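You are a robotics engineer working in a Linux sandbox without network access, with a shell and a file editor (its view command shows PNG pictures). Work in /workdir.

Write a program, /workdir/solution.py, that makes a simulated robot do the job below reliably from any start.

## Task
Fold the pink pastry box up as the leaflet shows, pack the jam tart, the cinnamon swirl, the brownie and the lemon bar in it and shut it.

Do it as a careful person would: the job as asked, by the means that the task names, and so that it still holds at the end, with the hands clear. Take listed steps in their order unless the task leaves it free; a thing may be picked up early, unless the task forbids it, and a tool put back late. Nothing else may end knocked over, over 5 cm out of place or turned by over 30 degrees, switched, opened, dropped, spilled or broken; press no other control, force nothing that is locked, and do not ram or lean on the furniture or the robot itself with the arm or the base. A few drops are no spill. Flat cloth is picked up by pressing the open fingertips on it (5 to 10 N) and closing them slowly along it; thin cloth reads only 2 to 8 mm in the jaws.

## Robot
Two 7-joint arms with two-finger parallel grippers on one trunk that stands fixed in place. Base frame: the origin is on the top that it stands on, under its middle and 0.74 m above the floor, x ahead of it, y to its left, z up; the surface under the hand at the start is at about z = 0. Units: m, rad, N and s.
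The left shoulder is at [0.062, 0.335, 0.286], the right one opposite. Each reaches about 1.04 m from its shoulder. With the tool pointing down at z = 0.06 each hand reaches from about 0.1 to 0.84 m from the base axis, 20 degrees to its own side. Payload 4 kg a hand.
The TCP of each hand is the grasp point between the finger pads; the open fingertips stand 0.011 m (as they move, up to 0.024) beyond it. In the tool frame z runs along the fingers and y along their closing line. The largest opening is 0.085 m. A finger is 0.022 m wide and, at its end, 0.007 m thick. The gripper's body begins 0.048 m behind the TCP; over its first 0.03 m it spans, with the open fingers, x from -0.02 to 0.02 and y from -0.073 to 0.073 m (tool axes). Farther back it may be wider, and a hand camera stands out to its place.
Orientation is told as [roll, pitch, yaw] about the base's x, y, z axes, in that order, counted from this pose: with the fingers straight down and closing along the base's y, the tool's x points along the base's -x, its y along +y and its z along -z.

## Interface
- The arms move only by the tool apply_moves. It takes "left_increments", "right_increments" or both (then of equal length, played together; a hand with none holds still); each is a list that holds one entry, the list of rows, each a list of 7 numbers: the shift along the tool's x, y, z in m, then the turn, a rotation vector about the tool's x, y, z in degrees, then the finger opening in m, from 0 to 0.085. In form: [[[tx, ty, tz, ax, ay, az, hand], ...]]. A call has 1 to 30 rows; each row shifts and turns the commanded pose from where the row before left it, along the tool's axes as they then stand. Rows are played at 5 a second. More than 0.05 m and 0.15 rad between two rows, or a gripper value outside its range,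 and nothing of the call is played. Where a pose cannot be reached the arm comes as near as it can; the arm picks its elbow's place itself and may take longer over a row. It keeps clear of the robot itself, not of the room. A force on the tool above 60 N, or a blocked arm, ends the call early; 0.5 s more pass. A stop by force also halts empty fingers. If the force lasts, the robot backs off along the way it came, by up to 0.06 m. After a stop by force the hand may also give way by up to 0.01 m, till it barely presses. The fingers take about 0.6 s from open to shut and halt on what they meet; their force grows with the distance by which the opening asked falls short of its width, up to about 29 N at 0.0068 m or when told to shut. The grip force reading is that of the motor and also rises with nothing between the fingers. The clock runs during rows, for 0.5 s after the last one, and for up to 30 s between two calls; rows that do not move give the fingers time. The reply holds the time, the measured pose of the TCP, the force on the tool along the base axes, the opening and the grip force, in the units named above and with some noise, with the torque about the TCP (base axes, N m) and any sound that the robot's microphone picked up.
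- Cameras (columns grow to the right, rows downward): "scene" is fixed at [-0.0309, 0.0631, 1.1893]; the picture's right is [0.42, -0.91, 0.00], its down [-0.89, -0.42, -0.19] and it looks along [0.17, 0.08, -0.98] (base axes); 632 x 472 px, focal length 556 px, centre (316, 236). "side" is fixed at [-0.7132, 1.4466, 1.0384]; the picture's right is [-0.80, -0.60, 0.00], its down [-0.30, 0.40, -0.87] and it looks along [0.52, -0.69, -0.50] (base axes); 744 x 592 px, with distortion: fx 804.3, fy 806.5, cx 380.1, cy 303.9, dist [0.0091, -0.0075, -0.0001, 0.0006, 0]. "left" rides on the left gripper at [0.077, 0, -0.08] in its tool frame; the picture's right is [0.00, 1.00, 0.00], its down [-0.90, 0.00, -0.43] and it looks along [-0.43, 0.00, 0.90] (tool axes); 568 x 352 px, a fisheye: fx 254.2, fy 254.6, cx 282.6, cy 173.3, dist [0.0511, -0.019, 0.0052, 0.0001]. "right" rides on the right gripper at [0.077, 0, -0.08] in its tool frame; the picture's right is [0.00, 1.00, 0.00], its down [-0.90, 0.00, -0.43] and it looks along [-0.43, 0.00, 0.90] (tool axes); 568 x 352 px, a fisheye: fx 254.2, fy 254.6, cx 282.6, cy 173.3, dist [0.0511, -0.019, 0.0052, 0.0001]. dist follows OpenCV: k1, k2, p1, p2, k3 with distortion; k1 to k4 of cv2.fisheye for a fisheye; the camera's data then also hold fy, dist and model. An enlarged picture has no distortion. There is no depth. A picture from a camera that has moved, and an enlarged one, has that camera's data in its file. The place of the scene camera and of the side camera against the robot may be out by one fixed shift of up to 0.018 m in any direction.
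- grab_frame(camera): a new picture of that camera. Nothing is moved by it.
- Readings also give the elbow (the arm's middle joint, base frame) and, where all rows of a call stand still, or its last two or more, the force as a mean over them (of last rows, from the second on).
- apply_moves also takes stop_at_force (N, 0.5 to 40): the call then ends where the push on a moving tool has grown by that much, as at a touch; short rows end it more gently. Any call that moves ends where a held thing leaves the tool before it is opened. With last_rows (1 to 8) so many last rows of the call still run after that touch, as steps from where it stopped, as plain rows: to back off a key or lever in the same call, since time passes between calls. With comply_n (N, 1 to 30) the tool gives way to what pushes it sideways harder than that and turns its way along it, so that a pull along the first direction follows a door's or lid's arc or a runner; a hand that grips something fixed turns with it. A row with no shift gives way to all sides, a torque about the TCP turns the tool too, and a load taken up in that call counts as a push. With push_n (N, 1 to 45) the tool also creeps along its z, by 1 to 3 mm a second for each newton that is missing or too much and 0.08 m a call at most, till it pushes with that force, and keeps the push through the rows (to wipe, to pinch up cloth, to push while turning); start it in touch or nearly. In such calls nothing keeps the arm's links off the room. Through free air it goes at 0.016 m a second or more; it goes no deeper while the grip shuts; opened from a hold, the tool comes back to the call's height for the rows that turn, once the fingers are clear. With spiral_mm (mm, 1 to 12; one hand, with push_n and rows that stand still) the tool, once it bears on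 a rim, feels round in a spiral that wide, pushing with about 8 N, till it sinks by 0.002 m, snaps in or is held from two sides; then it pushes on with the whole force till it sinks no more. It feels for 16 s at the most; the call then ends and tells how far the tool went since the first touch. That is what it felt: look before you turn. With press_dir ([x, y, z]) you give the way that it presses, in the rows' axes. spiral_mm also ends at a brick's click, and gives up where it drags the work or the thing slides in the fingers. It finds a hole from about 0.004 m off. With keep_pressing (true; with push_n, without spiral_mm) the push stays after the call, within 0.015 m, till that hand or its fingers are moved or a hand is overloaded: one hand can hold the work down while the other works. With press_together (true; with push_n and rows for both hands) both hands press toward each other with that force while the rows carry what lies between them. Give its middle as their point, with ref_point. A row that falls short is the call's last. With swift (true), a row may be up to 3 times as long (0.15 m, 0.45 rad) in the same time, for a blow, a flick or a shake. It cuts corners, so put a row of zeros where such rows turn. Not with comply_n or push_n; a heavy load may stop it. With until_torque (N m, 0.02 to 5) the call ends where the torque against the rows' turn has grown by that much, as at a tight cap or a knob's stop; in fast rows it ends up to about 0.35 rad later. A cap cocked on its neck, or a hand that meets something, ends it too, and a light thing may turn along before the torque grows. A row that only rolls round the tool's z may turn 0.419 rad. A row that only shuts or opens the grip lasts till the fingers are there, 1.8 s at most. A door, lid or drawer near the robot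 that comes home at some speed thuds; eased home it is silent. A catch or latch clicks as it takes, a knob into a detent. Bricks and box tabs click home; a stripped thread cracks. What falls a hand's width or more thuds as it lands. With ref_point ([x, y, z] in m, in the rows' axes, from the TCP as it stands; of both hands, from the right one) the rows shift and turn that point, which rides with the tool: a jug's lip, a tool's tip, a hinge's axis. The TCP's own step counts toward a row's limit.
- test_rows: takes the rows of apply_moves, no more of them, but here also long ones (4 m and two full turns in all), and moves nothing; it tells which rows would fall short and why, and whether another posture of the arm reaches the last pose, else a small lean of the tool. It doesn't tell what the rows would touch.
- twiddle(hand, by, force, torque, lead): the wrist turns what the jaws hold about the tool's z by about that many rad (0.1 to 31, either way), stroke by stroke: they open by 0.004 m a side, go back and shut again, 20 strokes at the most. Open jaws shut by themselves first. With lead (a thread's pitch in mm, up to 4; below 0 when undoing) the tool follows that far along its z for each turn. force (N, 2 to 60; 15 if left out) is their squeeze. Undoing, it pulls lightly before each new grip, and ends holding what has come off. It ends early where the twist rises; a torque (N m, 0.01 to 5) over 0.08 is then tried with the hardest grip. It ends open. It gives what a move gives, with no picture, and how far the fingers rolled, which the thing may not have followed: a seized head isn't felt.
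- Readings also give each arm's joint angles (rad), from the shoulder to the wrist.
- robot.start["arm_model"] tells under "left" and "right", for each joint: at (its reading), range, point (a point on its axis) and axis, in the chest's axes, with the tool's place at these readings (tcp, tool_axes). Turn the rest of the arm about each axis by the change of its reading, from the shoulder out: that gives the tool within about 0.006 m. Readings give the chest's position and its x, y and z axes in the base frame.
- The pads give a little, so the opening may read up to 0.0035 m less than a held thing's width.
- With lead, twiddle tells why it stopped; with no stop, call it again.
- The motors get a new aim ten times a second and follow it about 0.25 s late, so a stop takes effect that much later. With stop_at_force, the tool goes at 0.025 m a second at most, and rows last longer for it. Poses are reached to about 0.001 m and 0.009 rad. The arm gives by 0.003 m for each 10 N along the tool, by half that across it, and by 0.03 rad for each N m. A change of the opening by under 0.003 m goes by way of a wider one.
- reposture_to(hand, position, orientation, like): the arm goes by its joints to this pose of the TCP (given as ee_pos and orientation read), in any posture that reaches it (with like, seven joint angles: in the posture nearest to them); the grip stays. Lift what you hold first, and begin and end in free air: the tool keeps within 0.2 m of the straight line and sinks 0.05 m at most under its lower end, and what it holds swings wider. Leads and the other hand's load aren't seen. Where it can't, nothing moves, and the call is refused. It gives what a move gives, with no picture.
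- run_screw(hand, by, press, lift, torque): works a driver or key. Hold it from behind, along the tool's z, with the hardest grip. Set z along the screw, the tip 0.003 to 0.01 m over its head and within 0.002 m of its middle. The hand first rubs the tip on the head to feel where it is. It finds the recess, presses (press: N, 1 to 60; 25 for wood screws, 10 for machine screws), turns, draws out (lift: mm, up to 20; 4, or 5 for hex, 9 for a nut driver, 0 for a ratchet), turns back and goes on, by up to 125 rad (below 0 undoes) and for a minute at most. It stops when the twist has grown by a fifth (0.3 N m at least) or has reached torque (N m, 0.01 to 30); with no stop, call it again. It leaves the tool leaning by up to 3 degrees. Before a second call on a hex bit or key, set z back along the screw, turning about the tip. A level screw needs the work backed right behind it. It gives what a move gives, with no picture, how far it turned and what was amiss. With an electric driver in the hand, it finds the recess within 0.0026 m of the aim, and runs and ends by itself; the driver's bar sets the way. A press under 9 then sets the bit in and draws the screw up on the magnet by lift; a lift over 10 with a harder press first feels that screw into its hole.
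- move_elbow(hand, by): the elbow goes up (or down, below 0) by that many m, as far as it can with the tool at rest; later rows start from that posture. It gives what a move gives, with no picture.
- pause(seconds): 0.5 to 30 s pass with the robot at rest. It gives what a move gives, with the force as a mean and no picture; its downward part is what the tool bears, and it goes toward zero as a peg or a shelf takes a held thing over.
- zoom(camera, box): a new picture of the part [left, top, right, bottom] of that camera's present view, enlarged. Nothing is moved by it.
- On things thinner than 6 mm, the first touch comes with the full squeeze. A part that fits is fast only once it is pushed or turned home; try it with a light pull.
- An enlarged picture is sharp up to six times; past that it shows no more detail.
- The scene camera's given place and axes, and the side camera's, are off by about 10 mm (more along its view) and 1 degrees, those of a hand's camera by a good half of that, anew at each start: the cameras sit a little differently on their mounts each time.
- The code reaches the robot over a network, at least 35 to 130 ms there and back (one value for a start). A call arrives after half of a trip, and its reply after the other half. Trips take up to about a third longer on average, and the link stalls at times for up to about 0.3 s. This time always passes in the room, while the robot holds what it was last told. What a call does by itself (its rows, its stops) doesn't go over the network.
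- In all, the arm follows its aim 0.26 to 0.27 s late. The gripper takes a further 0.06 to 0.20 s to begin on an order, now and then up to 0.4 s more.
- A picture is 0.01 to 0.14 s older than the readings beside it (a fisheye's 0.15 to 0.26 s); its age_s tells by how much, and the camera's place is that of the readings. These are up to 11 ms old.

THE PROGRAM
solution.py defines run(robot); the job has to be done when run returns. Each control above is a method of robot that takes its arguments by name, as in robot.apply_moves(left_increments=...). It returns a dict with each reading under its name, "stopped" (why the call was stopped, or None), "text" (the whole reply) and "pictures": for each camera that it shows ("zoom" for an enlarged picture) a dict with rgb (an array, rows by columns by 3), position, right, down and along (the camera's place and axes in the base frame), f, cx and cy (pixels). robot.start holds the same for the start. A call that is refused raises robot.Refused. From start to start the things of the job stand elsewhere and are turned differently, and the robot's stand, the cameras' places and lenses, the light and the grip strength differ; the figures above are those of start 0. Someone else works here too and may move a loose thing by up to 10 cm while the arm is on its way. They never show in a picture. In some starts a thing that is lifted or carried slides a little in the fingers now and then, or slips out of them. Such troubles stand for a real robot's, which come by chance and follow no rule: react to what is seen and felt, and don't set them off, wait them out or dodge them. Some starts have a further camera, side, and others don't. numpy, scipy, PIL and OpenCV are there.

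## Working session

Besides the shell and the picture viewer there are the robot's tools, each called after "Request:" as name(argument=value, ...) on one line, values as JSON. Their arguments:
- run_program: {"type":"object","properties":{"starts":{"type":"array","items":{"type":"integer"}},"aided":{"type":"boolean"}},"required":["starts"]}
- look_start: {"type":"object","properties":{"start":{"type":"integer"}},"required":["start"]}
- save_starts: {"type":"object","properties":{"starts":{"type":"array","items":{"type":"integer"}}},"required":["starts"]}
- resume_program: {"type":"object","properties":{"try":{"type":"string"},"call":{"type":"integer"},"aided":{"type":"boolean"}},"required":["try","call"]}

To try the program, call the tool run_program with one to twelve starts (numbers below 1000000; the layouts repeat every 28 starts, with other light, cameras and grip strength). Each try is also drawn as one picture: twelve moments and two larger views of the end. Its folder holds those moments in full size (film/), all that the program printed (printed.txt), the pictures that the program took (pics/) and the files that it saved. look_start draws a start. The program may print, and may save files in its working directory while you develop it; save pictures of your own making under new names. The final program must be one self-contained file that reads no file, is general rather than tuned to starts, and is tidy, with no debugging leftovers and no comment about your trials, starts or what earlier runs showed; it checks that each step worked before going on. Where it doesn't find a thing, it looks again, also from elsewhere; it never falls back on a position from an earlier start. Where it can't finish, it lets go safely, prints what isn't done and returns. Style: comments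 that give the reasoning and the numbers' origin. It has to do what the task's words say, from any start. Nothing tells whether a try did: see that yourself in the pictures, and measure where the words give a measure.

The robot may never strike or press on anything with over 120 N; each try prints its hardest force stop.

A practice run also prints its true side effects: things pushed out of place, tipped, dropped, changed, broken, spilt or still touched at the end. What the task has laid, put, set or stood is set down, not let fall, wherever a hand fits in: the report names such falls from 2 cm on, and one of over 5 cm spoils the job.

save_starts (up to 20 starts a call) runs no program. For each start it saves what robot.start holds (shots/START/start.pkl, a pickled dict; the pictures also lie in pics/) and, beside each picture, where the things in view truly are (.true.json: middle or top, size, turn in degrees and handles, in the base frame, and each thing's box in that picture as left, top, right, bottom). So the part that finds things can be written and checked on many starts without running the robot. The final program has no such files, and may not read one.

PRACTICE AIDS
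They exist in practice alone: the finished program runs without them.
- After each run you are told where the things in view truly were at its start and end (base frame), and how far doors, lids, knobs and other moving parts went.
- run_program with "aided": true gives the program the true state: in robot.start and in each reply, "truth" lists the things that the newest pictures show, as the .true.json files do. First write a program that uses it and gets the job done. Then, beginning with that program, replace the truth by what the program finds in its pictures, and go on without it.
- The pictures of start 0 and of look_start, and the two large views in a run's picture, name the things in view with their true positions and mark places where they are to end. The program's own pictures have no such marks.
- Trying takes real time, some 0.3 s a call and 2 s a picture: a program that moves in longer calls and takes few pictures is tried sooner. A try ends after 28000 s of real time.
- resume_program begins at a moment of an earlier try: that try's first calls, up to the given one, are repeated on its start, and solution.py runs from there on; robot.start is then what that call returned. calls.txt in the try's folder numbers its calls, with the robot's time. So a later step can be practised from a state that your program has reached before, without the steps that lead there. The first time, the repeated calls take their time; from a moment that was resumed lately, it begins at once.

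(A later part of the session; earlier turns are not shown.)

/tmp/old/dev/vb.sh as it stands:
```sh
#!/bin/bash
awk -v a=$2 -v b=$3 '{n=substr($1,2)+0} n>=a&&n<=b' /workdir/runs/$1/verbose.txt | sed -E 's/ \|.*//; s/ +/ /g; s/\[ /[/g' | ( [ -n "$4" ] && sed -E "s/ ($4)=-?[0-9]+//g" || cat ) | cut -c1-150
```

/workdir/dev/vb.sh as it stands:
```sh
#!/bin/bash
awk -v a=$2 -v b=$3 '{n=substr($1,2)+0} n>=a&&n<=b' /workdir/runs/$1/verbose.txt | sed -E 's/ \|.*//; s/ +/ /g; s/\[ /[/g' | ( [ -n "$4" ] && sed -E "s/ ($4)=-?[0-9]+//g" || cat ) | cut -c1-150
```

```bash
cd /workdir && cat src/g_job.py
```

```text
# ---------------------------------------------------------------------------- the job

class Job:
    TRIES = 6
    DRAG_FORCE = 12
    # Overlapping views of the table in the arms' reach, from opposed yaws so that they also
    # calibrate the cameras. The first two draw the hands back from the wall, not yet mapped.
    SURVEY = [("right", 280, -330, 70), ("left", 260, 110, 10), ("right", 400, -230, 180),
              ("right", 280, -420, 280), ("left", 400, 100, 180), ("left", 300, 150, 270)]

    # What has been handled since the box was last inspected: the spot from above which it is
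    # best seen, the panel, and the fold angles that may have come of it.
    NO_DOUBT = ((0, 40), "base", [{}])

    def __init__(self, robot):
        self.link = Link(robot)
        self.arms = [Arm(self.link, side) for side in SHOULDERS]
        self.room, self.box = Room(), Tracker()
        self.planner = Planner(self.room, self.box, self.arms)
        self.hover_height = self.planner.hover_height
        self.pastries = order_of_packing()
        self.doubt = self.NO_DOUBT

    # -- moving the hands

    def in_base(self, poses):
        return in_base(poses, self.box.place)

    def move(self, arm, poses, **how):
        arm.go(*self.in_base(poses), **how)

    def hover(self, pose):
        """The pose, in the base frame, above a pose of the box frame."""
        return changed(self.in_base(pose), Z, self.hover_height())

    def descend(self, arm, pose):
        arm.sink(self.in_base(pose))

    def swing(self, arm, out, radius, first, last, force, step, force_angle):
        """Go on along an arc whose radius has risen from out by first degrees, pushing along it."""
        def spoke(angle):
            return np.array([out, UP]).T @ heading(angle)

        angles = np.linspace(first, last, int(np.radians(abs(last - first)) * radius / step) + 2)
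        path = [arm.pose + np.append(radius * (spoke(a) - spoke(first)), np.zeros(3)) for a in angles[1:]]
        if not arm.play(path, push=force * spoke(force_angle)):
            raise Trouble(f"the {arm.side} hand was stopped on its arc")

    def travel(self, arm, goal, make_room=True):
        other = self.planner.other(arm)
        crowded = make_room and gap_between(arm.balls(goal), other.present_balls()) < 25
        route = None if crowded else self.planner.hand_route(arm, goal)
        if route is None and make_room:
            self.park(other)
            route = self.planner.hand_route(arm, goal)
        if route is None:
            raise OutOfReach(f"the {arm.side} hand has no clear way")
        arm.go(*route, settle=True)
        arm.straighten(roomy=goal[Z] >= HIGH and not arm.load and arm.slack(goal, self.room)[2] > 110)

    def park(self, arm):
        """Put a hand up and out to its own side, where the other arm never needs to be."""
        aside = np.array([240, 120 * np.sign(arm.shoulder[1])])
        yaw = bearing(aside) + np.clip(arm.roll(arm.pose), 60, 300)
        self.travel(arm, np.array([*(arm.shoulder[:2] + aside), HIGH + 80, yaw, 0, arm.pose[GRIP]]), make_room=False)

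    def clear_way(self, arm, poses):
        """Park the other hand if it is near the poses that this one is about to go through."""
        other = self.planner.other(arm)
        if gap_between(arm.balls(poses), other.present_balls()).min() < 40:
            self.park(other)

    def set_down(self, arm, poses, leeway=10):
        """Lower the pastry in the hand until it stands, which it should at one of poses, and let it
        go. It may have slid down in the fingers by the leeway; anything higher is an obstacle."""
        for pose in poses:
            arm.sink(changed(pose, Z, pose[Z] + PASTRY_HEIGHT + 6))
            for _ in range(4):
                if arm.pose[Z] > pose[Z] + 1:
                    arm.feel(UP * (pose[Z] - 2 - arm.pose[Z]), 2.5)
            if arm.pose[Z] < pose[Z] + leeway:
                break
        else:
            raise Trouble("the pastry has landed on something")
        arm.unload()
        arm.set_jaws(min(85, arm.jaws() + 6))
        arm.rise(self.hover_height())

    def put_back(self, arm):
        """Return the pastry in a hand to where it was taken, or else lower it where it is."""
        take = arm.load.taken
        with contextlib.suppress(Trouble):
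            arm.rise(self.hover_height())
            self.travel(arm, changed(take, Z, self.hover_height()))
            self.set_down(arm, [take], PASTRY_HEIGHT)
        if arm.load:
            arm.unload()
            arm.feel(UP * (take[Z] - SLATE_TOP - arm.pose[Z]), 4)

    def let_go(self):
        """Get both hands off the box, whatever they were doing."""
        for arm in self.arms:
            with contextlib.suppress(Trouble):
                if arm.load:
                    self.put_back(arm)
                if arm.jaws() > 0.9 and arm.read("gripper_force") > 3:
                    arm.set_jaws(min(85, arm.jaws() + 20))
        for arm in sorted(self.arms, key=lambda arm: -arm.pose[Z]):
            with contextlib.suppress(Trouble):
                arm.rise(max(self.hover_height(), arm.pose[Z] + 50 * (arm.pose[Z] < 250)))
        self.box.expect_angles({"base": 0}, 0.01)

    # -- looking

    def view(self, arm):
        picture = self.link.call("grab_frame", camera=arm.side)["pictures"][arm.side]
        return View(picture, arm.side, self.box.mount(arm.side), laden=any(a.load for a in self.arms))

    def views_of(self, spot, target, height):
        """Pictures from above spot, for as long as they are asked for: first from height, then
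        from higher up and from other sides."""
        used = []
        for height in (height, HIGH, HIGH, HIGH):
            arm, pose = self.planner.viewpoint(spot, target, height, used)
            self.travel(arm, pose)
            used.append(pose)
            yield self.view(arm)

    def survey(self):
        """Map the table, and find the blank, the slate and the pastries. If something is not
        found, the pictures are taken again from farther out, and then from farther in."""
        for arm in self.arms:
            arm.rise(Room.CLUTTER_HEIGHT + 50)
            arm.straighten(roomy=False)
        views = []
        for outward in (0, 140, -70):
            for side, x, y, yaw in self.SURVEY:
                arm, y = self.arms[list(SHOULDERS).index(side)], y + outward * np.sign(y)
                if not arm.sighted:
                    # The other hand stands in, as far across as it reaches.
                    arm, y = self.planner.other(arm), np.clip(y, -130, 130)
                with contextlib.suppress(Trouble):
                    self.travel(arm, np.array([x, y, HIGH, yaw, 0, 0.0]))
                    views.append(self.view(arm))
            if views and self.box.explain(views, search=(Room.GRID, np.arange(-180, 180, 4))):
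                if self.room.learn(views, [placed(piece.corners, self.box.place) for piece in PIECES]):
                    # Nothing counts as the slate unless pastries lie on it.
                    if sum(pastry.locate(views, self.room.slate, 100, SLATE_TOP, cell=2) for pastry in self.pastries):
                        return
        print("The blank or the slate is not in sight.")
        raise GiveUp

    def find_slate(self):
        for view in self.views_of(self.room.slate, self.room.slate, 260):
            if self.room.measure_slate([view]):
                for pastry in self.pastries:
                    pastry.seen = pastry.locate([view], self.room.slate, 100, SLATE_TOP, cell=2)
                return
        raise Trouble("the slate is not in sight")

    def look(self, *arms):
        """Measure the box again from where the hands are. Returns how far it has moved."""
        before, views = self.box.place, [self.view(arm) for arm in arms if arm.sighted]
        if views and not self.box.explain(views):
            raise Trouble("the box is not as it was")
        return length((self.box.place - before)[:2])

    def found_in(self, views):
        """Whether pictures show the box as it may be, in its place or else, by the last, somewhere near."""
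        x, y, yaw = self.box.place
        near = (Map((x - 420, y - 420), (x + 420, y + 420), 4), yaw + np.arange(-60, 61, 4))
        return self.box.explain(views, self.doubt[2]) or self.box.explain(views[-1:], self.doubt[2], near)

    def inspect(self):
        """Find out where the box is and how far it is folded. One picture is believed only if it
        plainly shows what was hoped for; two folds can have the same outline from one place."""
        vantage, panel, outcomes = self.doubt
        self.box.expect_place(self.box.place, 3)
        before, views = copy.deepcopy(self.box), []
        hoped = outcomes[0].get(panel, self.box.angle(panel))
        spot, target = (placed(point, self.box.place) for point in (vantage, PIECES[INDEX[panel]].corners[:2].mean(0)))
        for view in self.views_of(spot, target, self.hover_height() + 30):
            views.append(view)
            self.box.become(before)
            if self.found_in(views):
                if len(views) > 1 or (self.box.spread(panel) < 4 and abs(self.box.angle(panel) - hoped) < 12):
                    return
        raise Trouble("the box is not in sight")

    # -- moving the box

    def stand_on_blank(self, arm, pose):
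        self.travel(arm, changed(pose, Z, HOVER))
        arm.go(changed(pose, Z, pose[Z] + 14), settle=True)
        arm.touch_down(CARD)
        arm.press(self.DRAG_FORCE, keep=True)

    def free_blank(self, origins):
        """The slate may lie on the blank's edge, and is too heavy for the card to be drawn from
        under it. origins holds the slate's first place for as long as that is so."""
        def caught():
            return self.planner.off_slate(border_points(self.box.place, self.box.angles)) < 1

        if caught():
            arm, poses = self.planner.shove(origins[0])
            self.stand_on_blank(arm, poses[0])
            for change in np.diff(poses, axis=0):
                arm.play([arm.pose + change] * 2, push=-self.DRAG_FORCE * UP)
            arm.go(arm.pose + (0, 0, 6, 0, 0, -8))
            arm.rise(HOVER)
            self.find_slate()
            self.inspect()
            if caught():
                raise Trouble("the slate still lies on the blank")
        origins.clear()

    def drag(self, route):
        """A fingertip grips the card a little better than the table does."""
        arm, (start, end) = self.planner.stroke(route)
        self.clear_way(arm, np.linspace(start, end, 5))
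        self.stand_on_blank(arm, start)
        shift = changed(end - start, Z, 0)
        arm.play(arm.line([arm.pose + shift], 8), push=-self.DRAG_FORCE * UP)
        arm.rise(HOVER + 50)
        self.box.expect_place(self.box.place + np.append(0.8 * shift[:2], 0), 12)
        if not (arm.sighted and self.found_in([self.view(arm)])):
            self.inspect()

    def carry(self, route):
        arm, grip, places = self.planner.leg(route)
        self.clear_way(arm, in_base(grip, places))
        self.travel(arm, self.hover(grip))
        if self.look(arm) > 10:
            return
        self.descend(arm, grip)
        arm.set_jaws(0)
        if not 0.9 < arm.jaws() < 9:
            raise Trouble("no wall is between the fingers")
        arm.go(*in_base(changed(grip, GRIP, 0), places[1:]), step=12, settle=True)
        arm.set_jaws(grip[GRIP])
        arm.rise(self.hover_height())
        self.box.expect_place(places[-1], 3)
        self.look(arm)

    def bring_box(self, options):
        """Slide the box to a place where one of the options can be done, and return that one
        with its run of holds."""
        for _ in range(14):
            option, holds, route = self.planner.choose(options)
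            if len(route) == 1:
                return option, holds
            (self.carry if self.planner.grips() else self.drag)(route)
        raise Trouble("the box does not follow the hand")

    # -- the steps

    def pin(self, holder, hold, fold):
        """Stand the holder's fingertip on the card, and leave it pressing."""
        self.descend(holder, hold + np.append(5 * UP, np.zeros(3)))
        for _ in range(2):
            holder.press(fold.HOLD_FORCE, keep=True)
            if abs(holder.pose[Z] - hold[Z]) < 3:
                break
        else:
            raise Trouble("the holder has not landed where it should")
        if fold.pins_lid:
            self.box.expect_angles({"base": self.box.angle("back wall")}, 2)
        # The push can drag the box along by 2 or 3 mm.
        self.box.expect_place(self.box.place, 2)

    def fold(self, folds):
        """Try one of the folds, and take it off the list if it has come out well."""
        if not any(fold.done(self) for fold in folds):
            option, holds = self.bring_box([option for fold in folds for option in fold.options(self)])
            worker, holder, hold = option.arm, self.planner.other(option.arm), holds[1]
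            fold, path = option.tag
            self.travel(holder, self.hover(hold))
            if gap_between(worker.balls(self.hover(path[0])), holder.present_balls()) < 0:
                raise OutOfReach("the hands are in each other's way")
            self.travel(worker, self.hover(path[0]), make_room=False)
            if self.look(worker, holder) > 12:
                return
            self.pin(holder, hold, fold)
            if self.look(worker, holder) > 8:
                raise Trouble("the box has slid under the holder")
            worker.rehearse(self.in_base(path[:fold.REHEARSED]))
            self.doubt = (fold.vantage, fold.panel, fold.outcomes(self.box))
            fold.perform(self, holder, worker, path)
            self.box.expect_angles(fold.result, 5)
            for arm in (worker, holder):
                arm.rise(self.hover_height())
            self.box.expect_angles({"base": 0}, 0.01)
            self.inspect()
            if not fold.done(self):
                fold.try_harder(self.box)
                raise Trouble(f"the {fold.panel} stands at only {self.box.angle(fold.panel):.0f} degrees")
        self.doubt = self.NO_DOUBT
        folds[:] = [fold for fold in folds if not fold.done(self)]

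    def surroundings(self, pastry):
        others = [other for other in self.pastries if other is not pastry and other.place is not None]
        return Surroundings(pastry, others, self.planner)

    def find_pastry(self, pastry):
        """Look for it where it was last known to be, then on the slate, then in the box. A shadow
        beside the card can pass for chocolate, so the search goes on unless a finer match agrees."""
        pastry.seen = False
        for spot in [spot for spot in (pastry.place, self.room.slate, self.box.place) if spot is not None]:
            for view in itertools.islice(self.views_of(spot, spot, 260), 2):
                self.room.measure_slate([view])
                if pastry.locate([view], spot, 150, SLATE_TOP, cell=2):
                    if pastry.locate([view], pastry.place, 15, self.surroundings(pastry).foot):
                        return
        if not pastry.seen:
            raise Trouble(f"the {pastry.name} is not in sight")

    def pick(self, pastry, arm, take):
        """Pick a pastry up, about as planned in take. A hand that cannot see has the other look."""
        planned, width = pastry.place, take[GRIP]
        pastry.missed.append((arm, take))
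        take = changed(take, GRIP, width + Surroundings.SPARE)
        if not arm.sighted:
            self.find_pastry(pastry)
        self.travel(arm, changed(take, Z, self.hover_height()))
        there = not arm.sighted or pastry.locate([self.view(arm)], planned, 25, pastry.foot)
        pastry.seen, (shift, turn) = False, pastry.offset(planned)
        # Beyond that, the grasp may no longer have the room that it was planned with.
        if not there or length(shift) > 15 or abs(turn) > 20:
            raise Trouble(f"the {pastry.name} is not where it was")
        arm.sink(take + (*shift, 0, turn, 0, 0))
        # Asking for 4 mm less than its width squeezes it with 6 to 11 N.
        arm.set_jaws(width - 4)
        arm.go(arm.pose, settle=True)
        if abs(arm.jaws() - width) > 2.8:
            raise Trouble(f"the {pastry.name} is not between the fingers")
        arm.load, pastry.taken, pastry.missed = pastry, arm.pose, []
        arm.rise(self.hover_height())

    def rescue(self, pastry):
        """A pastry that lies tilted, on the card or hard by the robot cannot be gripped so that it
        fits its slot. It is first taken, by whatever grasp there is, to where it lies flat and free."""
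        arm, take, put = self.surroundings(pastry).into_the_open()
        self.pick(pastry, arm, take)
        put[YAW:] = arm.pose[YAW:]
        self.travel(arm, changed(put, Z, self.hover_height()))
        self.set_down(arm, [put], np.inf)
        self.inspect()
        self.find_pastry(pastry)

    def place(self, pastry):
        option, _ = self.bring_box(list(self.surroundings(pastry).into_slot()))
        arm = option.arm
        self.pick(pastry, arm, option.tag)
        put = changed(option.poses[0], GRIP, arm.pose[GRIP])
        self.travel(arm, self.hover(put))
        if self.look(arm) > 10:
            raise Trouble("the box has been moved")
        # The slots leave 5 to 7 mm between pastries. One that meets a neighbour's top is tried farther off.
        packed = self.pastries[:self.pastries.index(pastry)]
        away = np.append(heading(bearing(sum((pastry.slot - other.slot for other in packed), 0 * UP))), np.zeros(4))
        self.set_down(arm, self.in_base(put + np.outer((0, 3, 6), away)))
        # The hand has felt it stand there, which holds unless a picture shows it elsewhere.
        pastry.place, view = pastry.slot_in(self.box), self.view(arm)
        if not self.box.explain([view]):
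            self.inspect()
        pastry.locate([view], pastry.place, 30, CARD)
        if pastry.misfit(self.box) > 12 or pastry.fouls_wing(self.box):
            raise Trouble(f"the {pastry.name} has missed its slot")

    def pack(self, pastries):
        """Put the first of the pastries in its slot, and take it off the list."""
        pastry = pastries[0]
        for packed in set(self.pastries) - set(pastries):
            packed.place, packed.foot = packed.slot_in(self.box), CARD
        # A pastry that falls on the lid presses it to the table: the tray rears up, or the back crease opens.
        wall = self.box.angle("back wall")
        self.doubt = ((0, 100), "base", [{"base": a, "back wall": b} for a, b in ((0, wall), (wall, wall), (0, 2))])
        if not pastry.seen:
            self.find_pastry(pastry)
        if pastry.misfit(self.box) > 5:
            if self.surroundings(pastry).awkward():
                self.rescue(pastry)
            self.box.expect_angles({"base": 0}, 0.01)
            self.room.move_slate(self.room.slate, [stray.place for stray in pastries if stray.foot == 0])
            self.place(pastry)
        self.doubt = self.NO_DOUBT
        pastries.remove(pastry)

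    def attempt(self, what, step, items):
        """Call step until it has worked off all the items, each within so many tries."""
        self.planner.failed.clear()
        failures, lost, cramped = 0, False, False
        while items:
            try:
                if cramped:
                    for arm in self.arms:
                        self.park(arm)
                if lost:
                    self.inspect()
                count, lost, cramped = len(items), False, False
                step(items)
                failures *= len(items) == count
            except Trouble as trouble:
                failures, lost, cramped = failures + 1, True, isinstance(trouble, OutOfReach)
                print(f"While trying to {what}: {trouble}.")
                self.let_go()
                if failures == self.TRIES:
                    raise GiveUp from trouble
                if failures > (1 if cramped else 2):
                    self.planner.failed.append(self.box.place)

    def run(self):
        steps = [(what, self.fold, folds) for what, folds in leaflet_steps()]
        steps += [("pack the pastries", self.pack, list(self.pastries)),
                  ("get under the lid", self.fold, [LiftLid()]), ("shut the lid", self.fold, [Shut()])]
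        try:
            self.survey()
            steps.insert(0, ("free the blank", self.free_blank, [self.room.slate]))
            while steps:
                self.attempt(*steps[0])
                steps.pop(0)
            print("The box is folded, packed and shut.")
        except (GiveUp, Trouble):
            print("Not done: " + "; ".join(step[0] for step in steps) + ".")
        self.let_go()


def run(robot):
    Job(robot).run()
```

```bash
cd /workdir && cat src/d_arm.py
```

```text
# ---------------------------------------------------------------------------- the arms

# A hand's pose is six numbers: the TCP; the way it faces, which is away from its camera; how
# far it leans back, toward the camera; and the opening of its fingers.
X, Y, Z, YAW, LEAN, GRIP = range(6)
FINGER_HALF_WIDTH = 11.0
UPPER_ARM, FOREARM, WRIST_TO_TCP = 421.0, 314.0, 310.0   # from the robot's arm model
SHOULDER_RADIUS = 72.0

# The hand as balls, from its outline in pictures: x, y and z in the tool frame, the radius, and
# how far y grows with the opening.
HAND_BALLS = np.array(
    [(0, side * y, z, radius, side * share) for side in (1, -1) for y, z, radius, share in
     ((2, 11, 13, 0.5), (16, -21, 16, 0.35), (30, -41, 18, 0.3), (44, -63, 19, 0.14), (26, -85, 22, 0))]
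    + [(x, y, z, radius, 0) for x, y, z, radius in
       ((-32, 0, -102, 25), (77, 0, -99, 24), (50, 22, -151, 31), (50, -22, -151, 31), (0, 0, -130, 41),
        (0, 0, -170, 41), (0, 0, -210, 42), (0, 0, -250, 46), (0, 0, -WRIST_TO_TCP, 58))])
HAND = slice(0, len(HAND_BALLS))
LINKS = slice(len(HAND_BALLS), None)
ELBOW = len(HAND_BALLS) + 2
RADII = np.concatenate([HAND_BALLS[:, 3], [52, 52, 62, 58, 58, 58]])


def overhang(grip):
    """How far the fingertips stand beyond the TCP: they swing on an arc, from 24 shut to 11."""
    return 24 - 53 * (1 - np.sqrt(1 - (np.maximum(grip / 2 - 5, 0) / 57) ** 2))


def tool_axes(poses):
    """The tool's x, y and z as the columns of a matrix."""
    (c, s), (upright, tilt) = (np.moveaxis(heading(poses[..., k]), -1, 0) for k in (YAW, LEAN))
    rows = [(-c * upright, -s, c * tilt), (-s * upright, c, s * tilt), (-tilt, 0 * c, -upright)]
    return np.stack([np.stack(row, -1) for row in rows], -2)


def fingertip(point, face, lean=0, grip=0, ahead=0):
    """The pose that has the fingers' end at point, or a spot so far ahead of its middle."""
    pose = np.array([*point, face, lean, grip], float)
    pose[:3] -= tool_axes(pose) @ (-ahead, 0, overhang(grip))
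    return pose


def front_edge(point, face, lean=0):
    return fingertip(point, face, lean, ahead=FINGER_HALF_WIDTH)


def changed(poses, index, value):
    poses = np.array(poses, float)
    poses[..., index] = value
    return poses


def in_base(poses, place):
    """Poses told in the box frame, for a box that stands at place."""
    out = placed(poses, place)
    out[..., YAW] += np.asarray(place)[..., 2]
    return out


def flipped(poses):
    """The same fingers in the same place, with the camera on their other side."""
    return np.asarray(poses) * [1, 1, 1, 1, -1, 1] + [0, 0, 0, 180, 0, 0]


def hand_balls(poses):
    centres = HAND_BALLS[:, :3] + (poses[..., GRIP, None] * HAND_BALLS[:, 4])[..., None] * [0, 1, 0]
    return poses[..., None, :3] + centres @ np.swapaxes(tool_axes(poses), -1, -2)


def gap_between(balls, others, part=slice(None)):
    """The least gap between a part of one arm and the other; the links may be left out of both."""
    radii = RADII[:balls.shape[-2]]
    apart = length(balls[..., part, None, :] - others[..., None, :, :])
    return (apart - radii[part, None] - radii).min((-2, -1))


class Link:
    """The robot, with its latest readings and a count of the clicks that it has heard."""

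    def __init__(self, robot):
        self.robot, self.readings, self.clicks = robot, robot.start, 0

    def call(self, control, **arguments):
        try:
            reply = getattr(self.robot, control)(**arguments)
        except self.robot.Refused as refusal:
            raise Trouble(f"{control} was refused: {refusal}") from refusal
        if "left_ee_pos" in reply:
            self.readings = reply
        self.clicks += str(reply.get("heard", "")).count("click")
        return reply

    def wait(self, seconds):
        self.call("pause", seconds=seconds)


class Arm:
    """One arm. Its yaw is kept unwrapped, because the last joint cannot go all the way round."""

    def __init__(self, link, side):
        self.link, self.side, self.shoulder = link, side, SHOULDERS[side]
        self.pose = np.append(1000 * self.read("ee_pos"), [0, 0, min(85, 1000 * self.read("gripper_width"))])
        roll = np.degrees(self.read("joint angles")[6]) * (1 if side == "right" else -1)
        self.pose[YAW] = bearing(self.pose[:3] - self.shoulder) + 180 + roll
        self.load = None   # the pastry that it holds
        # A camera whose picture is mostly pure white or black is of no use.
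        grey = np.asarray(link.readings["pictures"][side]["rgb"]).mean(-1)
        self.sighted = ((grey > 20) & (grey < 245)).mean() > 0.4
        self.sync()

    def read(self, key):
        return np.array(self.link.readings[f"{self.side}_{key}"], float)

    def sync(self):
        """Take the measured pose for the commanded one. Rows are relative, so the two drift
        apart through stops and pushes; in free air and at rest this makes rows exact again."""
        angles = self.read("orientation")
        self.axes = Rotation.from_euler("xyz", angles).as_matrix() * [-1, 1, -1]
        yaw = self.pose[YAW] + wrap(np.degrees(angles[2]) - self.pose[YAW])
        self.pose = np.array([*1000 * self.read("ee_pos"), yaw, -np.degrees(angles[1]), self.pose[GRIP]])

    def tip(self, ahead=0):
        """Where the fingers' end is, as measured."""
        return 1000 * self.read("ee_pos") + self.axes @ (-ahead, 0, overhang(self.pose[GRIP]))

    def jaws(self):
        return 1000 * float(self.read("gripper_width"))

    # -- the arm's shape and limits

    def to_wrist(self, poses):
        return poses[..., :3] - WRIST_TO_TCP * tool_axes(poses)[..., 2] - self.shoulder

    def roll(self, poses):
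        """The yaw counted from the arm's own direction; the last joint spans 5 to 355 of it."""
        return poses[..., YAW] - bearing(self.to_wrist(poses))

    def wound(self, poses):
        """A run of poses, turned by as many full turns as bring its first into the joint's range."""
        poses = np.array(poses, float)
        poses[..., YAW] -= 360 * np.floor(self.roll(poses[..., :1, :]) / 360)
        return poses

    def balls(self, poses, elbow=None):
        """Centres of the balls that cover hand and arm; the elbow as high as it goes, if not given."""
        hand = hand_balls(poses)
        wrist = hand[..., -1, :]
        if elbow is None:
            span = length(wrist - self.shoulder)[..., None]
            way = (wrist - self.shoulder) / span
            along = np.minimum((span ** 2 + UPPER_ARM ** 2 - FOREARM ** 2) / (2 * span), UPPER_ARM)
            upward = UP - way * way[..., 2:]
            upward /= length(upward)[..., None]
            elbow = self.shoulder + along * way + np.sqrt(UPPER_ARM ** 2 - along ** 2) * upward
        links = [wrist + t * (elbow - wrist) for t in (0.35, 0.67, 1)]
        links += [elbow + t * (self.shoulder - elbow) for t in (0.22, 0.44, 0.66)]
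        return np.concatenate([hand, np.stack(links, -2)], -2)

    def present_balls(self):
        return self.balls(self.pose, 1000 * self.read("elbow"))

    def slack(self, poses, room, over_slate=False):
        """What is left, in mm or degrees, of reach, of roll and of the gap to the room. The
        elbow's stops keep the wrist 245 to 735 from the shoulder. The robot steers its links
        round its own body, so for that only the hand is tested."""
        span, roll, balls = length(self.to_wrist(poses)), self.roll(poses), self.balls(poses)
        gaps = [(gap - RADII)[..., slice(None) if kind in ("wall", "clutter") else HAND].min(-1)
                for kind, gap in room.gaps(balls) if not (over_slate and kind == "slate")]
        gaps += [(length(balls - shoulder) - RADII - SHOULDER_RADIUS)[..., HAND].min(-1)
                 for shoulder in SHOULDERS.values()]
        return np.stack([np.minimum(span - 252, 722 - span), np.minimum(roll - 15, 345 - roll),
                         np.min(gaps, 0) - 5], -1)

    # -- moving

    def rows(self, poses):
        rows, place, axes = [], self.pose[:3], self.axes
        for pose, after in zip(poses, tool_axes(np.array(poses))):
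            turn = np.degrees(Rotation.from_matrix(axes.T @ after).as_rotvec())
            rows.append([*((pose[:3] - place) @ axes / 1000).tolist(), *turn.tolist(), float(pose[GRIP]) / 1000])
            place, axes = pose[:3], after
        return {f"{self.side}_increments": [rows]}

    def rehearse(self, poses):
        """Ask the robot, which knows its joints and its body better than the balls here do."""
        if "every row is in reach" not in self.link.call("test_rows", **self.rows(poses))["text"]:
            raise OutOfReach(f"the {self.side} arm would fall short")

    def line(self, poses, step):
        """Rows' worth of poses along straight lines through poses, each turned the short way."""
        path = [self.pose]
        for pose in poses:
            start, move = path[-1], pose - path[-1]
            move[YAW] = wrap(move[YAW])
            count = int(np.ceil(max(length(move[:3]) / step, length(move[3:5]) / 7.5, 1e-6)))
            path += [start + move * k / count for k in range(1, count + 1)]
        return path[1:]

    def play(self, path, push=None, **options):
        """Play one pose a row, pushing with the force vector push. False if a force stopped it."""
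        while path:
            part, path = path[:30], path[30:]
            if push is not None:
                options.update(push_n=float(length(push)), press_dir=(push @ self.axes / length(push)).tolist())
            reply = self.link.call("apply_moves", **self.rows(part), **options)
            self.pose, self.axes = np.array(part[-1]), tool_axes(part[-1])
            short, stop = "out of reach" in reply["text"], reply["stopped"]
            if short or stop or push is not None:
                self.pose[YAW] = part[len(part) // 2][YAW]
                self.sync()
            if short:
                raise OutOfReach(f"the {self.side} arm fell short")
            emptied = re.search(r"row (\d+).*left the tool", stop or "")
            if self.load and (emptied or self.jaws() < self.pose[GRIP] + 1):
                self.unload()
                raise Trouble(f"the pastry has slipped out of the {self.side} hand")
            if emptied:
                # The robot also says so when both fingertips come off card that they only touched.
                path = self.line([part[max(int(emptied[1]), 1) - 1]], 48) + part[int(emptied[1]):] + path
            elif stop:
                return False
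        return True

    def go(self, *poses, step=48, guard=None, settle=False):
        """Move through poses. With guard, a push of so many newtons is taken for a mishap."""
        path = self.line(poses, step)
        path += path[-1:] * (2 if settle else 0)
        if not self.play(path, **({"stop_at_force": guard} if guard else {})):
            raise Trouble(f"the {self.side} hand met something")
        if settle:
            self.sync()

    def feel(self, shift, force):
        """Creep along shift, at 10 mm a second; True if the hand was stopped by force."""
        return not self.play(self.line([self.pose + np.append(shift, [0, 0, 0])], 2), stop_at_force=force)

    def touch_down(self, height):
        """Land the fingertip on a surface at about that height. So light a threshold is now and
        then tripped by noise; a real obstacle trips it again in the same place."""
        for _ in range(5):
            self.feel(UP * (height - 4 - self.tip()[2]), 3)
            lowest = min(self.tip(side * FINGER_HALF_WIDTH)[2] for side in (-1, 1))
            if lowest < height + 1:
                return
        if lowest > height + 3:
            raise Trouble(f"the {self.side} hand landed on something")

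    def press(self, force, keep=False):
        if not self.play([self.pose] * 6, push=-force * UP, **({"keep_pressing": True} if keep else {})):
            raise Trouble(f"the {self.side} hand was overloaded")

    def set_jaws(self, grip):
        self.play([changed(self.pose, GRIP, grip)])

    def unload(self):
        """The pastry leaves the hand, and will be found about here."""
        self.load.place[:2], self.load = self.pose[:2], None

    def straighten(self, roomy):
        """The plans count on a high elbow, but the robot lets it drift sideways until a joint meets
        its end. With the upper arm upright, the first and third joints also get wound against each
        other. Only a move by the joints undoes that, and it needs room, as it may swing the hand."""
        if self.balls(self.pose)[ELBOW, Z] - 1000 * self.read("elbow")[Z] > 12:
            self.link.call("move_elbow", hand=self.side, by=0.4)
        if roomy and abs(np.degrees(self.read("joint angles")[2])) > 20:
            sense = 1 if self.side == "right" else -1
            like = [sense * bearing(self.to_wrist(self.pose)), 10, 0, 100, 0, 70, sense * (self.roll(self.pose) - 180)]
            with contextlib.suppress(Trouble):
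                self.link.call("reposture_to", hand=self.side, position=self.read("ee_pos").tolist(),
                               orientation=self.read("orientation").tolist(), like=np.radians(like).tolist())
        self.sync()

    def rise(self, height):
        """Go straight up."""
        self.go(changed(self.pose, Z, max(height, self.pose[Z])), settle=True)

    def sink(self, pose):
        """Come down on a pose, feeling the way from where the box's walls end."""
        self.go(changed(pose, Z, max(pose[Z] + 15, 95)), settle=True)
        self.go(pose, step=5, guard=10)
```

```bash
cd /workdir && dev/vb.sh 069_start312 113 134 | cut -c1-260; echo; dev/vb.sh 069_start330 168 224 | cut -c1-230
```

```text
#114 271 travel r [-66.5 -533.1 434.9] F [0.6 0.1 -0.4] g 0.1/18 
#115 275 park r [-66.6 -533. 434.6] F [-0.4 0.5 0.4] g 0.1/18 
#116 279 travel l [44.1 50.6 125.1] F [0.4 0.6 0. ] g 0.0/18 
#117 283 travel r [-115.6 -101.5 127.6] F [-0.7 -0.5 0.1] g 0.1/18 
#118 287 fold r [-115.5 -101.4 128.2] F [-0.3 0.1 -0.2] g 0.1/18 
#121 289 sink l [43.6 50.1 72.1] F [0.1 0.3 -0.7] g 0.0/18 
#122 292 sink l [47.2 50.5 4.9] F [-0.3 -0.2 -0.5] g 0.0/18 
#123 294 pin l [47.2 49.7 1.5] F [0.9 3.1 16.1] g 0.0/12 
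#127 296 sink r [-114.2 -102.6 71.9] F [-0.3 -0.2 -0.3] g 0.1/18 
#128 299 sink r [-114.7 -102.1 8.7] F [0.2 0.7 -0.4] g 0.1/18 
#129 306 move r [-49.7 -40.2 9.6] F [-0.5 -0.3 0.4] g 0.1/18 Rs=86 Ls=80 Rfe=83 Lfe=144 Lbe=-6 
#130 315 fold r [-49.6 -40.3 9.6] F [-0.6 -0.8 -0.6] g 0.1/18 Rs=86 Ls=80 Rfe=83 Lfe=143 Lbe=-6 
#131 320 move r [-110.1 -93.9 13. ] F [0.7 -0.7 0.1] g 0.1/18 Rs=86 Ls=80 Rfe=83 Lfe=85 Lbe=-6 
#132 321 rise r [-110.2 -93.9 13.1] F [-0.4 -0.1 -0.4] g 0.1/18 
#133 322 rise l [47.5 49.1 119.1] F [0.3 0.1 0. ] g 0.0/18 
#134 325 travel l [86.1 365. 437.7] F [-0.7 0.2 -0.2] g 0.0/18 

#168 381 pin r [1.3 55.8 3.5] F [4.8 0. 15.1] g 0.0/31 
#172 383 sink l [-1.4 -194.7 71. ] F [0.9 -0.3 -0.3] g 0.0/33 
#173 386 sink l [-0.3 -196.4 2.9] F [0.4 -0.4 0.4] g 0.0/33 
#174 387 touch_dow l [-0.3 -195.9 -0.3] F [-0.6 0. -0.9] g 0.0/32 STOP
#175 390 lift_edge l [0.4 -189.4 0. ] F [-0.2 -0.1 0.5] g 0.0/33 STOP
#176 391 perform l [1. -189.7 0. ] F [0.7 -3.7 1.5] g 0.0/30 
#177 393 lift_edge l [1.2 -187.8 14.4] F [-0.9 -4.9 1. ] g 0.0/32 Rs=85 Ls=86 Rfe=84 Lfe=84 F=3 T=4 I=4 
#178 396 lift_edge l [0.8 -184.2 27.2] F [-0.2 -6. 0.4] g 0.0/31 Rs=85 Ls=86 Rfe=84 Lfe=84 F=4 T=11 I=11 
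#179 399 lift_edge l [1.6 -169.8 48.2] F [-1. -2.5 1.1] g 0.0/31 Rs=85 Ls=86 Rfe=84 Lfe=84 F=4 T=30 I=15 
#180 400 move l [0.1 -195.4 46.3] F [0.3 0.1 0.6] g 0.0/32 Rs=85 Ls=86 Rfe=84 Lfe=84 T=8 
#181 402 move l [0.9 -198.2 3.1] F [0.2 0.1 0.3] g 0.0/33 
#182 410 move l [0.9 -71.4 59.6] F [0.3 0.4 0. ] g 0.0/33 Rs=85 Ls=86 Rfe=84 Lfe=84 F=6 T=11 I=32 
#183 411 move l [2. -70.2 53.2] F [-0.6 -0.1 -0.1] g 0.0/33 
#184 419 fold l [1.9 -70.2 53.4] F [0.4 -0.4 0.9] g 0.0/33 
#185 429 move l [2.4 -98.9 34.7] F [-0.1 0.3 0.7] g 0.0/33 Rs=85 Ls=86 Rfe=84 Lfe=84 F=5 T=9 I=24 
#186 430 move l [1.6 -77.9 37.5] F [-0.2 0.7 0.1] g 0.0/33 
#187 439 fold l [1.5 -77.9 37.6] F [-0.6 -0.7 0.6] g 0.0/33 
#188 440 move l [1.7 -145.6 37.9] F [0.3 -0.2 -0.4] g 0.0/33 
#189 442 rise l [1. -144.9 132.7] F [-0. 0. -0.2] g 0.0/33 
#190 443 rise r [3. 55.6 125.9] F [-0.5 -0.6 0.3] g 0.0/31 
#191 445 travel l [-2.2 -130.3 164.2] F [0.2 -0. -0.3] g 0.0/33 
#193 448 travel l [-16.6 -122.8 355.8] F [-0.4 0.6 0.2] g 0.0/33 
#195 450 rise l [-16.6 -122.8 355.7] F [0.5 -0.2 0.1] g 0.0/33 
#196 452 rise r [3. 55.3 175.7] F [-0. 0.7 0.7] g 0.0/31 
#197 454 travel l [-30.5 -121.5 154.6] F [0.4 -0.4 0.2] g 0.0/33 
#199 457 travel l [-26.9 -92.5 357.2] F [0.7 -1. 0.1] g 0.0/33 
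#200 459 views_of l [-26.9 -92.7 357. ] F [0.4 0.8 0.7] g 0.0/33 
#202 462 travel r [0.2 57.2 127.4] F [0.4 0.1 0.5] g 0.0/31 
#203 465 travel l [1.3 -195.4 125.5] F [0.1 -0.3 0. ] g 0.0/33 
#206 467 sink r [-1.2 58.4 72. ] F [-0.5 -0.8 -0.2] g 0.0/32 
#207 470 sink r [0.3 57.4 9.1] F [-0.4 0.1 -0.3] g 0.0/32 
#208 472 pin r [-0. 57.4 3.6] F [4.2 0.4 14.7] g 0.0/31 
#212 474 sink l [1.3 -193.3 70.6] F [0.5 -0.5 -0.4] g 0.0/33 
#213 477 sink l [1.7 -193.2 3.9] F [0.3 -0.7 -0.4] g 0.0/33 
#214 485 move l [2.1 -63.3 63. ] F [1.1 0.5 5. ] g 0.0/31 Rs=84 Ls=84 Rfe=85 Lfe=85 F=62 T=29 I=77 
#215 486 move l [1.9 -62.2 57.6] F [1.4 2.1 8.5] g 0.0/30 Rs=88 Ls=88 Rfe=87 Lfe=88 F=62 T=28 I=85 
#216 495 fold l [1.6 -63. 56.1] F [1.3 2. 6.9] g 0.0/31 Rfe=88 Lfe=88 F=62 T=27 I=88 
#217 504 move l [1.4 -95.3 35.2] F [0.4 -0.4 -0.1] g 0.0/30 Rs=84 Ls=85 Rfe=87 Lfe=87 F=72 T=14 I=50 
#218 506 move l [2.1 -77.1 38.3] F [-0. -6.1 0.8] g 0.0/31 Rs=83 Ls=84 Rfe=102 Lfe=105 T=14 I=50 
#219 514 fold l [3. -76.8 38.7] F [-0.3 -4.1 0.7] g 0.0/31 
#220 516 move l [3. -142.8 38.7] F [-0.1 -0.1 -0.5] g 0.0/33 Rs=83 Ls=84 Rfe=84 Lfe=84 F=52 T=14 I=50 
#221 517 rise l [3. -141.5 134.5] F [-0.2 0. 0.3] g 0.0/33 
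#222 519 rise r [2. 55.7 125.9] F [-0.2 0.6 0.2] g 0.0/31 
#223 520 travel l [-2.4 -129.5 163.4] F [0.3 0.4 -0.1] g 0.0/33 
```

```bash
cd /workdir && ls tries 2>/dev/null | tail -3; ls -d */069_start312* ; d=$(ls -d */069_start312* | head -1); ls $d; sed -n 112,146p $d/calls.txt | cut -c1-200; cat dev/hooks.py | head -150
```

```text
runs/069_start312
calls.txt
film
film.png
joints.pkl
log.txt
pics
printed.txt
records.pkl
room.pkl
solution.py
verbose.txt
112 266.3 s move_elbow
113 266.4 s grab_frame
114 271.2 s apply_moves
115 274.8 s reposture_to
116 279.4 s apply_moves
117 283.0 s apply_moves
118 286.7 s move_elbow
119 286.8 s grab_frame
120 287.0 s grab_frame
121 288.6 s apply_moves
122 292.1 s apply_moves
123 293.9 s apply_moves
124 294.0 s grab_frame
125 294.1 s grab_frame
126 294.5 s test_rows
127 295.9 s apply_moves
128 299.1 s apply_moves
129 306.1 s apply_moves
130 314.7 s pause
131 319.8 s apply_moves
132 320.6 s apply_moves
133 322.2 s apply_moves
134 325.3 s apply_moves
135 327.8 s reposture_to
136 328.6 s apply_moves
137 329.8 s apply_moves
138 330.7 s apply_moves
139 332.0 s apply_moves
140 332.8 s apply_moves
141 334.1 s apply_moves
142 334.9 s apply_moves
143 336.1 s apply_moves
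144 336.9 s apply_moves


# ============================ development hooks (never part of the final program)
import pickle as _pk, time as _tm, traceback as _tb, os as _os
np.set_printoptions(precision=1, suppress=True, linewidth=220)
_LOG = open("log.txt", "w")
_T0 = _tm.time()
TRUTH = {}
_print = print
FRESH = set()
_S = {"clock": 0, "n": 0}
_SHORT = dict(zip(NAMES, "b Rs Ls Rfe Lfe F T I Rbe Lbe B L Rw Lw Fl".split()))
_TN = {"right wing": "right lid wing", "left wing": "left lid wing", "flap": "lid flap"}
USE_TRUTH = globals().get("USE_TRUTH", False)
TRIES = globals().get("TRIES")
if TRIES:
    Job.TRIES = TRIES
STOP_AFTER = globals().get("STOP_AFTER")


def log(*a):
    _print(f"[{_S['clock']:.0f} #{_S['n']}]", *a, file=_LOG, flush=True)


def print_(*a, _p=print):
    log("PRINT", *a)


def _take(r):
    _S["clock"] = r.get("clock", _S["clock"])
    if r.get("truth"):
        FRESH.clear()
    for t in r.get("truth") or []:
        TRUTH[t["name"]] = t
        FRESH.add(t["name"])


def true_state():
    b = TRUTH.get("pink pastry box")
    if not b:
        return None
    ang = [b["tilt"]] + [TRUTH.get("pink pastry box " + _TN.get(n, n), {}).get("now", 0) for n in NAMES[1:]]
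    return np.array([b["centre"][0] * 1000, b["centre"][1] * 1000, b["yaw"]]), np.array(ang, float)


def angs(a, skip=(0, 90)):
    return " ".join(f"{_SHORT[n]}={x:.0f}" for n, x in zip(NAMES, a) if min(abs(x - s) for s in skip) > 1.6)


_call = Link.call


_VER = open("verbose.txt", "w")
_JOINTS = open("joints.pkl", "wb")


def call(self, control, **kw):
    r = _call(self, control, **kw)
    _S["n"] += 1
    _take(r)
    if control == "test_rows":
        if "every row" not in r["text"]:
            log("   TEST", r["text"][:400].replace("\n", " | "))
        return r
    for l in r.get("text", "").split("\n"):
        if any(w in l for w in ("out of reach", "passed its limit", "blocked", "left the", "slip", "heard")) and not l.startswith("truth") and control != "move_elbow":
            log("   TXT", l[:230])
    job = _S.get("job")
    if control != "grab_frame" and job:
        t = true_state() or (job.box.place, job.box.angles)
        _pk.dump((_S["n"], {k: r[k] for k in r if k.startswith(("left_", "right_"))}), _JOINTS)
        _JOINTS.flush()
        for arm in job.arms:
            if f"{arm.side}_increments" in kw or kw.get("hand") == arm.side or (control == "pause" and arm is _S.get("last")):
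                _S["last"] = arm
                ax = Rotation.from_euler("xyz", arm.read("orientation")).as_matrix() * [-1, 1, -1]
                tip = 1000 * arm.read("ee_pos") + ax[:, 2] * overhang(arm.jaws())
                _print(f"#{_S['n']} {_S['clock']:.0f}", _tb.extract_stack()[-4].name[:9], arm.side[0], local(tip, t[0]), "F", turned(arm.read("force"), -t[0][2]),
                       f"g {arm.jaws():.1f}/{float(arm.read('gripper_force')):.0f}",
                       angs(t[1]) if t[1].round().tolist() != _S.get("ang") else "", "STOP" if r["stopped"] else "",
                       "|", (1000 * arm.read("ee_pos")).round().astype(int), "q", np.degrees(arm.read("joint angles")).round().astype(int), file=_VER, flush=True)
                _S["ang"] = t[1].round().tolist()
    for name, t in TRUTH.items():
        if name in FRESH and ("pink" not in name or name == "pink pastry box") and "centre" in t:
            c, old = np.array(t["centre"]) * 1000, _S.get("pos " + name)
            held = job and (any(a.load for a in job.arms) or (name == "pink pastry box" and any(f.name in ("carry", "drag") for f in _tb.extract_stack()[-8:])))
            if old is not None and length((c - old)[:2]) > 8 and not held:
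                log("   MOVED", name, old, "->", c, t.get("yaw"), t.get("tilt"))
            _S["pos " + name] = c
    return r


Link.call = call
_view = Job.view
RECORDS = open("records.pkl", "wb")


def view(self, arm):
    v = _view(self, arm)
    p = dict(v.picture)
    p["rgb"] = cv2.imencode(".png", np.asarray(p["rgb"]))[1]
    _pk.dump(dict(picture=p, side=arm.side, state=self.box.state.copy(), cover=self.box.cover.copy(), loose=self.box.loose.copy(), laden=v.laden, doubt=self.doubt,
                  truth=true_state(), things={k: TRUTH[k] for k in TRUTH if "pink" not in k}, n=_S["n"], tag=_S.get("tag"), pose=arm.pose.copy(),
                  caller=[f.name for f in _tb.extract_stack()[-6:-1]]), RECORDS)
    RECORDS.flush()
    return v


Job.view = view
_explain = Tracker.explain
_belied = Tracker._belied


def explain(self, views, guesses=({},), search=None):
    r = _explain(self, views, guesses, search)
    t = true_state()
    head = "  " + ("look" if len(guesses) == 1 else "INSPECT") + ("-search" if search else "") + " " + "".join(v.side[0] for v in views)
    bel = [round(float(_belied(self, v))) for v in views]
    head += ("" if r else " FAILED") + (f" bel {bel}" if max(bel) > 3 else "")
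    if t is None:
        log(head, self.place, angs(self.angles))
        return r
    e = self.place - t[0]
    e[2] = wrap(e[2])
    e[:2] = turned(e[:2], -t[0][2])
    d = self.angles - t[1]
    fresh = ["pink pastry box " + _TN.get(n, n) in FRESH for n in NAMES]
    log(head, "err", e, ("| " + angs(t[1])) if len(guesses) > 1 else "", "|", " ".join(f"{_SHORT[n]}{x:+.0f}" for n, x, f in zip(NAMES, d, fresh) if abs(x) > 4 and f))
    return r


Tracker.explain = explain


def _wrap_log(cls, name, show):
    old = getattr(cls, name)

    def new(self, *a, **k):
        t = _tm.process_time()
        r = old(self, *a, **k)
        log(show(self, a, r), f"({_tm.process_time() - t:.1f}s)")
        return r
    setattr(cls, name, new)


def _opt(self, a, r):
    o, h, route = r
    tag = o.tag[0].panel if isinstance(o.tag, tuple) else f"take {o.tag}"
    _S["tag"] = tag
    return f"choose {tag} {o.arm.side[0]} {o.poses[1][3:5]} hold {None if h is None else h[1][[0, 1, 3, 4]]} {route[0]} -> {route[-1] if len(route) > 1 else 'stay'}"
```

```bash
cd /workdir && cat src/c_room.py | sed -n 1,140p
```

```text
# ---------------------------------------------------------------------------- the room

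SLATE = rectangle(170, 190)
SLATE_TOP = 8.0
PASTRY_HEIGHT = 18.0
SHOULDERS = {"left": np.array([62.0, 335, 286]), "right": np.array([62.0, -335, 286])}


class Room:
    """Whatever stands on or by the table: for each kind, its height and a map of the distance
    to its footprint. A place counts as taken until a picture has shown bare table there."""

    GRID = Map((-300, -1000), (900, 1000), 5)
    CLUTTER_HEIGHT = 270   # the leaflet's stand is the tallest loose thing
    ROBOT = ("mast", "mast foot", "arm feet")   # flat card slides under these

    def __init__(self):
        xy = self.GRID.xy
        feet = np.min([length(xy - shoulder[:2]) for shoulder in SHOULDERS.values()], 0)
        self.obstacles = {
            "mast": (length(xy) - 25, np.inf),
            "mast foot": (length(xy - [10, 0]) - 60, 90),
            "arm feet": (feet - 55, 300),
            "clutter": (np.full(xy.shape[:2], -50.0), self.CLUTTER_HEIGHT),
        }
        self.slate, self.easel = None, np.zeros(xy.shape[:2])

    def learn(self, views, card):
        """Map the table from survey pictures; card lists the outlines of the blank's panels.
        False if they do not show the slate."""
        grid = self.GRID
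        self.slate = self.seek_slate(views, grid, np.arange(0, 180, 3))[0]
        if not self.measure_slate(views):
            return False
        bare = np.max([ndimage.uniform_filter(v.sample(v.wood, grid.spots(v, 0)), 3) for v in views], 0) > 0.6
        blank = ndimage.binary_dilation(grid.drawn(card), iterations=2)
        parts = ndimage.label(ndimage.binary_opening(bare, iterations=2) | blank)[0]
        free = parts == np.bincount(parts[blank]).argmax()
        corners = cv2.boxPoints(cv2.minAreaRect(grid.xy[free].astype(np.float32)))
        free |= self.obstacles["slate"][0] < 20
        # The table stands against a wall, which is taken to rise from its far edge.
        a, b = sorted(corners[np.argsort(corners[:, 0])[2:]], key=lambda corner: corner[1])
        self.obstacles["wall"] = ((grid.xy - a) @ heading(bearing(b - a) + 90), np.inf)
        # A panel's width of card may overhang the near edge.
        self.obstacles["near edge"] = (grid.xy[..., 0] - np.sort(corners[:, 0])[1] + WALL, CARD)
        # The robot hides the strip that it stands on, and has entries of its own.
        free |= (grid.xy[..., 0] < 90) | (self.obstacles["arm feet"][0] < 50)
        self.set_clutter(ndimage.binary_opening(~free, np.ones((4, 4))))
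        return True

    def set_clutter(self, taken):
        """The leaflet's easel faces the robot and leans back by 33 degrees, so in front of it the
        gap grows with the height. Two thirds of that are counted on."""
        distances = self.GRID.distances(taken) - self.GRID.cell   # blur takes a cell off every corner
        facing = -ndimage.gaussian_filter(distances, 1.5, order=(1, 0)) / self.GRID.cell
        self.obstacles["clutter"], self.easel = (distances, self.CLUTTER_HEIGHT), 0.43 * ramp(facing, 0.3, 1)

    @staticmethod
    def seek_slate(views, grid, yaws):
        """Its likeliest place, by the step from grey to table or card along its border, and
        whether the pictures show enough of that. The leaflet's grey foot comes to 0.7 of the 2."""
        grey = other = 0
        for view in views:
            spots, eye = grid.spots(view, 0.75 * SLATE_TOP), view.pose()[0]
            steep = length(grid.xy - eye[:2]) < 1.2 * eye[2]
            grey = grey + steep * view.sample(view.slate, spots)
            other = other + steep * view.sample(view.wood + view.pink, spots)
        evidence, band = (grey - other) / (grey + other + 0.3), 2 * grid.cell + 2
        place, scores = grid.match([SLATE], yaws, [(evidence, -band, 0), (-evidence, 0, band)])
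        return place, scores.sum() > 0.8

    def measure_slate(self, views):
        """Seek the slate near where it was. False, and no change, if it does not show."""
        near = Map(self.slate[:2] - 240, self.slate[:2] + 240, 2)
        place, shown = self.seek_slate(views, near, self.slate[2] + np.arange(-30, 31, 1.5))
        if shown:
            self.move_slate(place)
        return shown

    def move_slate(self, place, strays=()):
        """Pastries that have strayed onto the table count with it, with room for fingers round them."""
        self.slate = place
        taken = self.GRID.drawn([placed(SLATE, place)]) > 0
        for stray in strays:
            taken |= length(self.GRID.xy - stray[:2]) < 50
        self.obstacles["slate"] = (self.GRID.distances(taken), SLATE_TOP + PASTRY_HEIGHT)

    def gaps(self, points):
        """For each kind of obstacle, how far the points are from it; below 0 inside."""
        cells = np.round((points[..., :2] - self.GRID.low) / self.GRID.cell).astype(int)
        cells = np.ravel_multi_index(np.moveaxis(cells, -1, 0), self.GRID.xy.shape[:2], mode="clip")
        for kind, (distances, height) in self.obstacles.items():
            aside, above = distances.ravel()[cells], np.maximum(points[..., 2] - height, 0)
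            if kind == "clutter":
                aside = aside + self.easel.ravel()[cells] * np.minimum(points[..., 2], height)
            yield kind, np.where(above > 0, np.hypot(np.maximum(aside, 0), above), aside)


class Pastry:
    """A pastry's shape and looks, and its slot in the box.

    The outline's x is the way that the hand faces, so the jaws close across its width. The
    four slots were laid out to leave the most room between pastries, walls and opening
    fingers when they are filled in order, and to keep clear of the lid's flap and wings, which
    tuck in. Each slot faces so that a hand that leans back leans away from the walls.
    """

    def __init__(self, name, size, core, rim, slot):
        self.name, self.size, self.core, self.rim, self.slot = name, size, core, rim, np.array(slot, float)
        self.round = len(size) == 1
        self.outline = size[0] / 2 * heading(np.arange(0, 360, 15)) if self.round else rectangle(*size)
        self.place, self.foot, self.seen = None, SLATE_TOP, False
        self.taken = None   # the hand's pose in which it was last picked up
        self.missed = []    # the arms and poses that have failed to pick it up since

    def slot_in(self, box):
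        return placed(self.slot, box.place) + box.place * UP

    def offset(self, place):
        """How it is shifted and turned from a place. Half a turn makes no difference."""
        off = self.place - place
        return off[:2], 0 if self.round else wrap(2 * off[2]) / 2

    def misfit(self, box):
        """About how far its corners are from where they belong; a degree moves them by half a mm."""
        shift, turn = self.offset(self.slot_in(box))
        return length(shift) + abs(turn) / 2

    def fouls_wing(self, box):
        """Whether one of the lid's wings would come down on it."""
        return abs(local(placed(self.outline, self.place), box.place)[:, 0]).max() > WING[0][0] - 3

    def locate(self, views, centre, radius, foot, cell=1.0):
        """Seek it within radius of centre, standing at the height foot. Its colours are mostly
        those of its top, but its near side shows too, so it is taken to lie a little lower."""
        grid = Map(centre[:2] - radius - 45, centre[:2] + radius + 45, cell)
        sums, seen = 0, 0
        for view in views:
```

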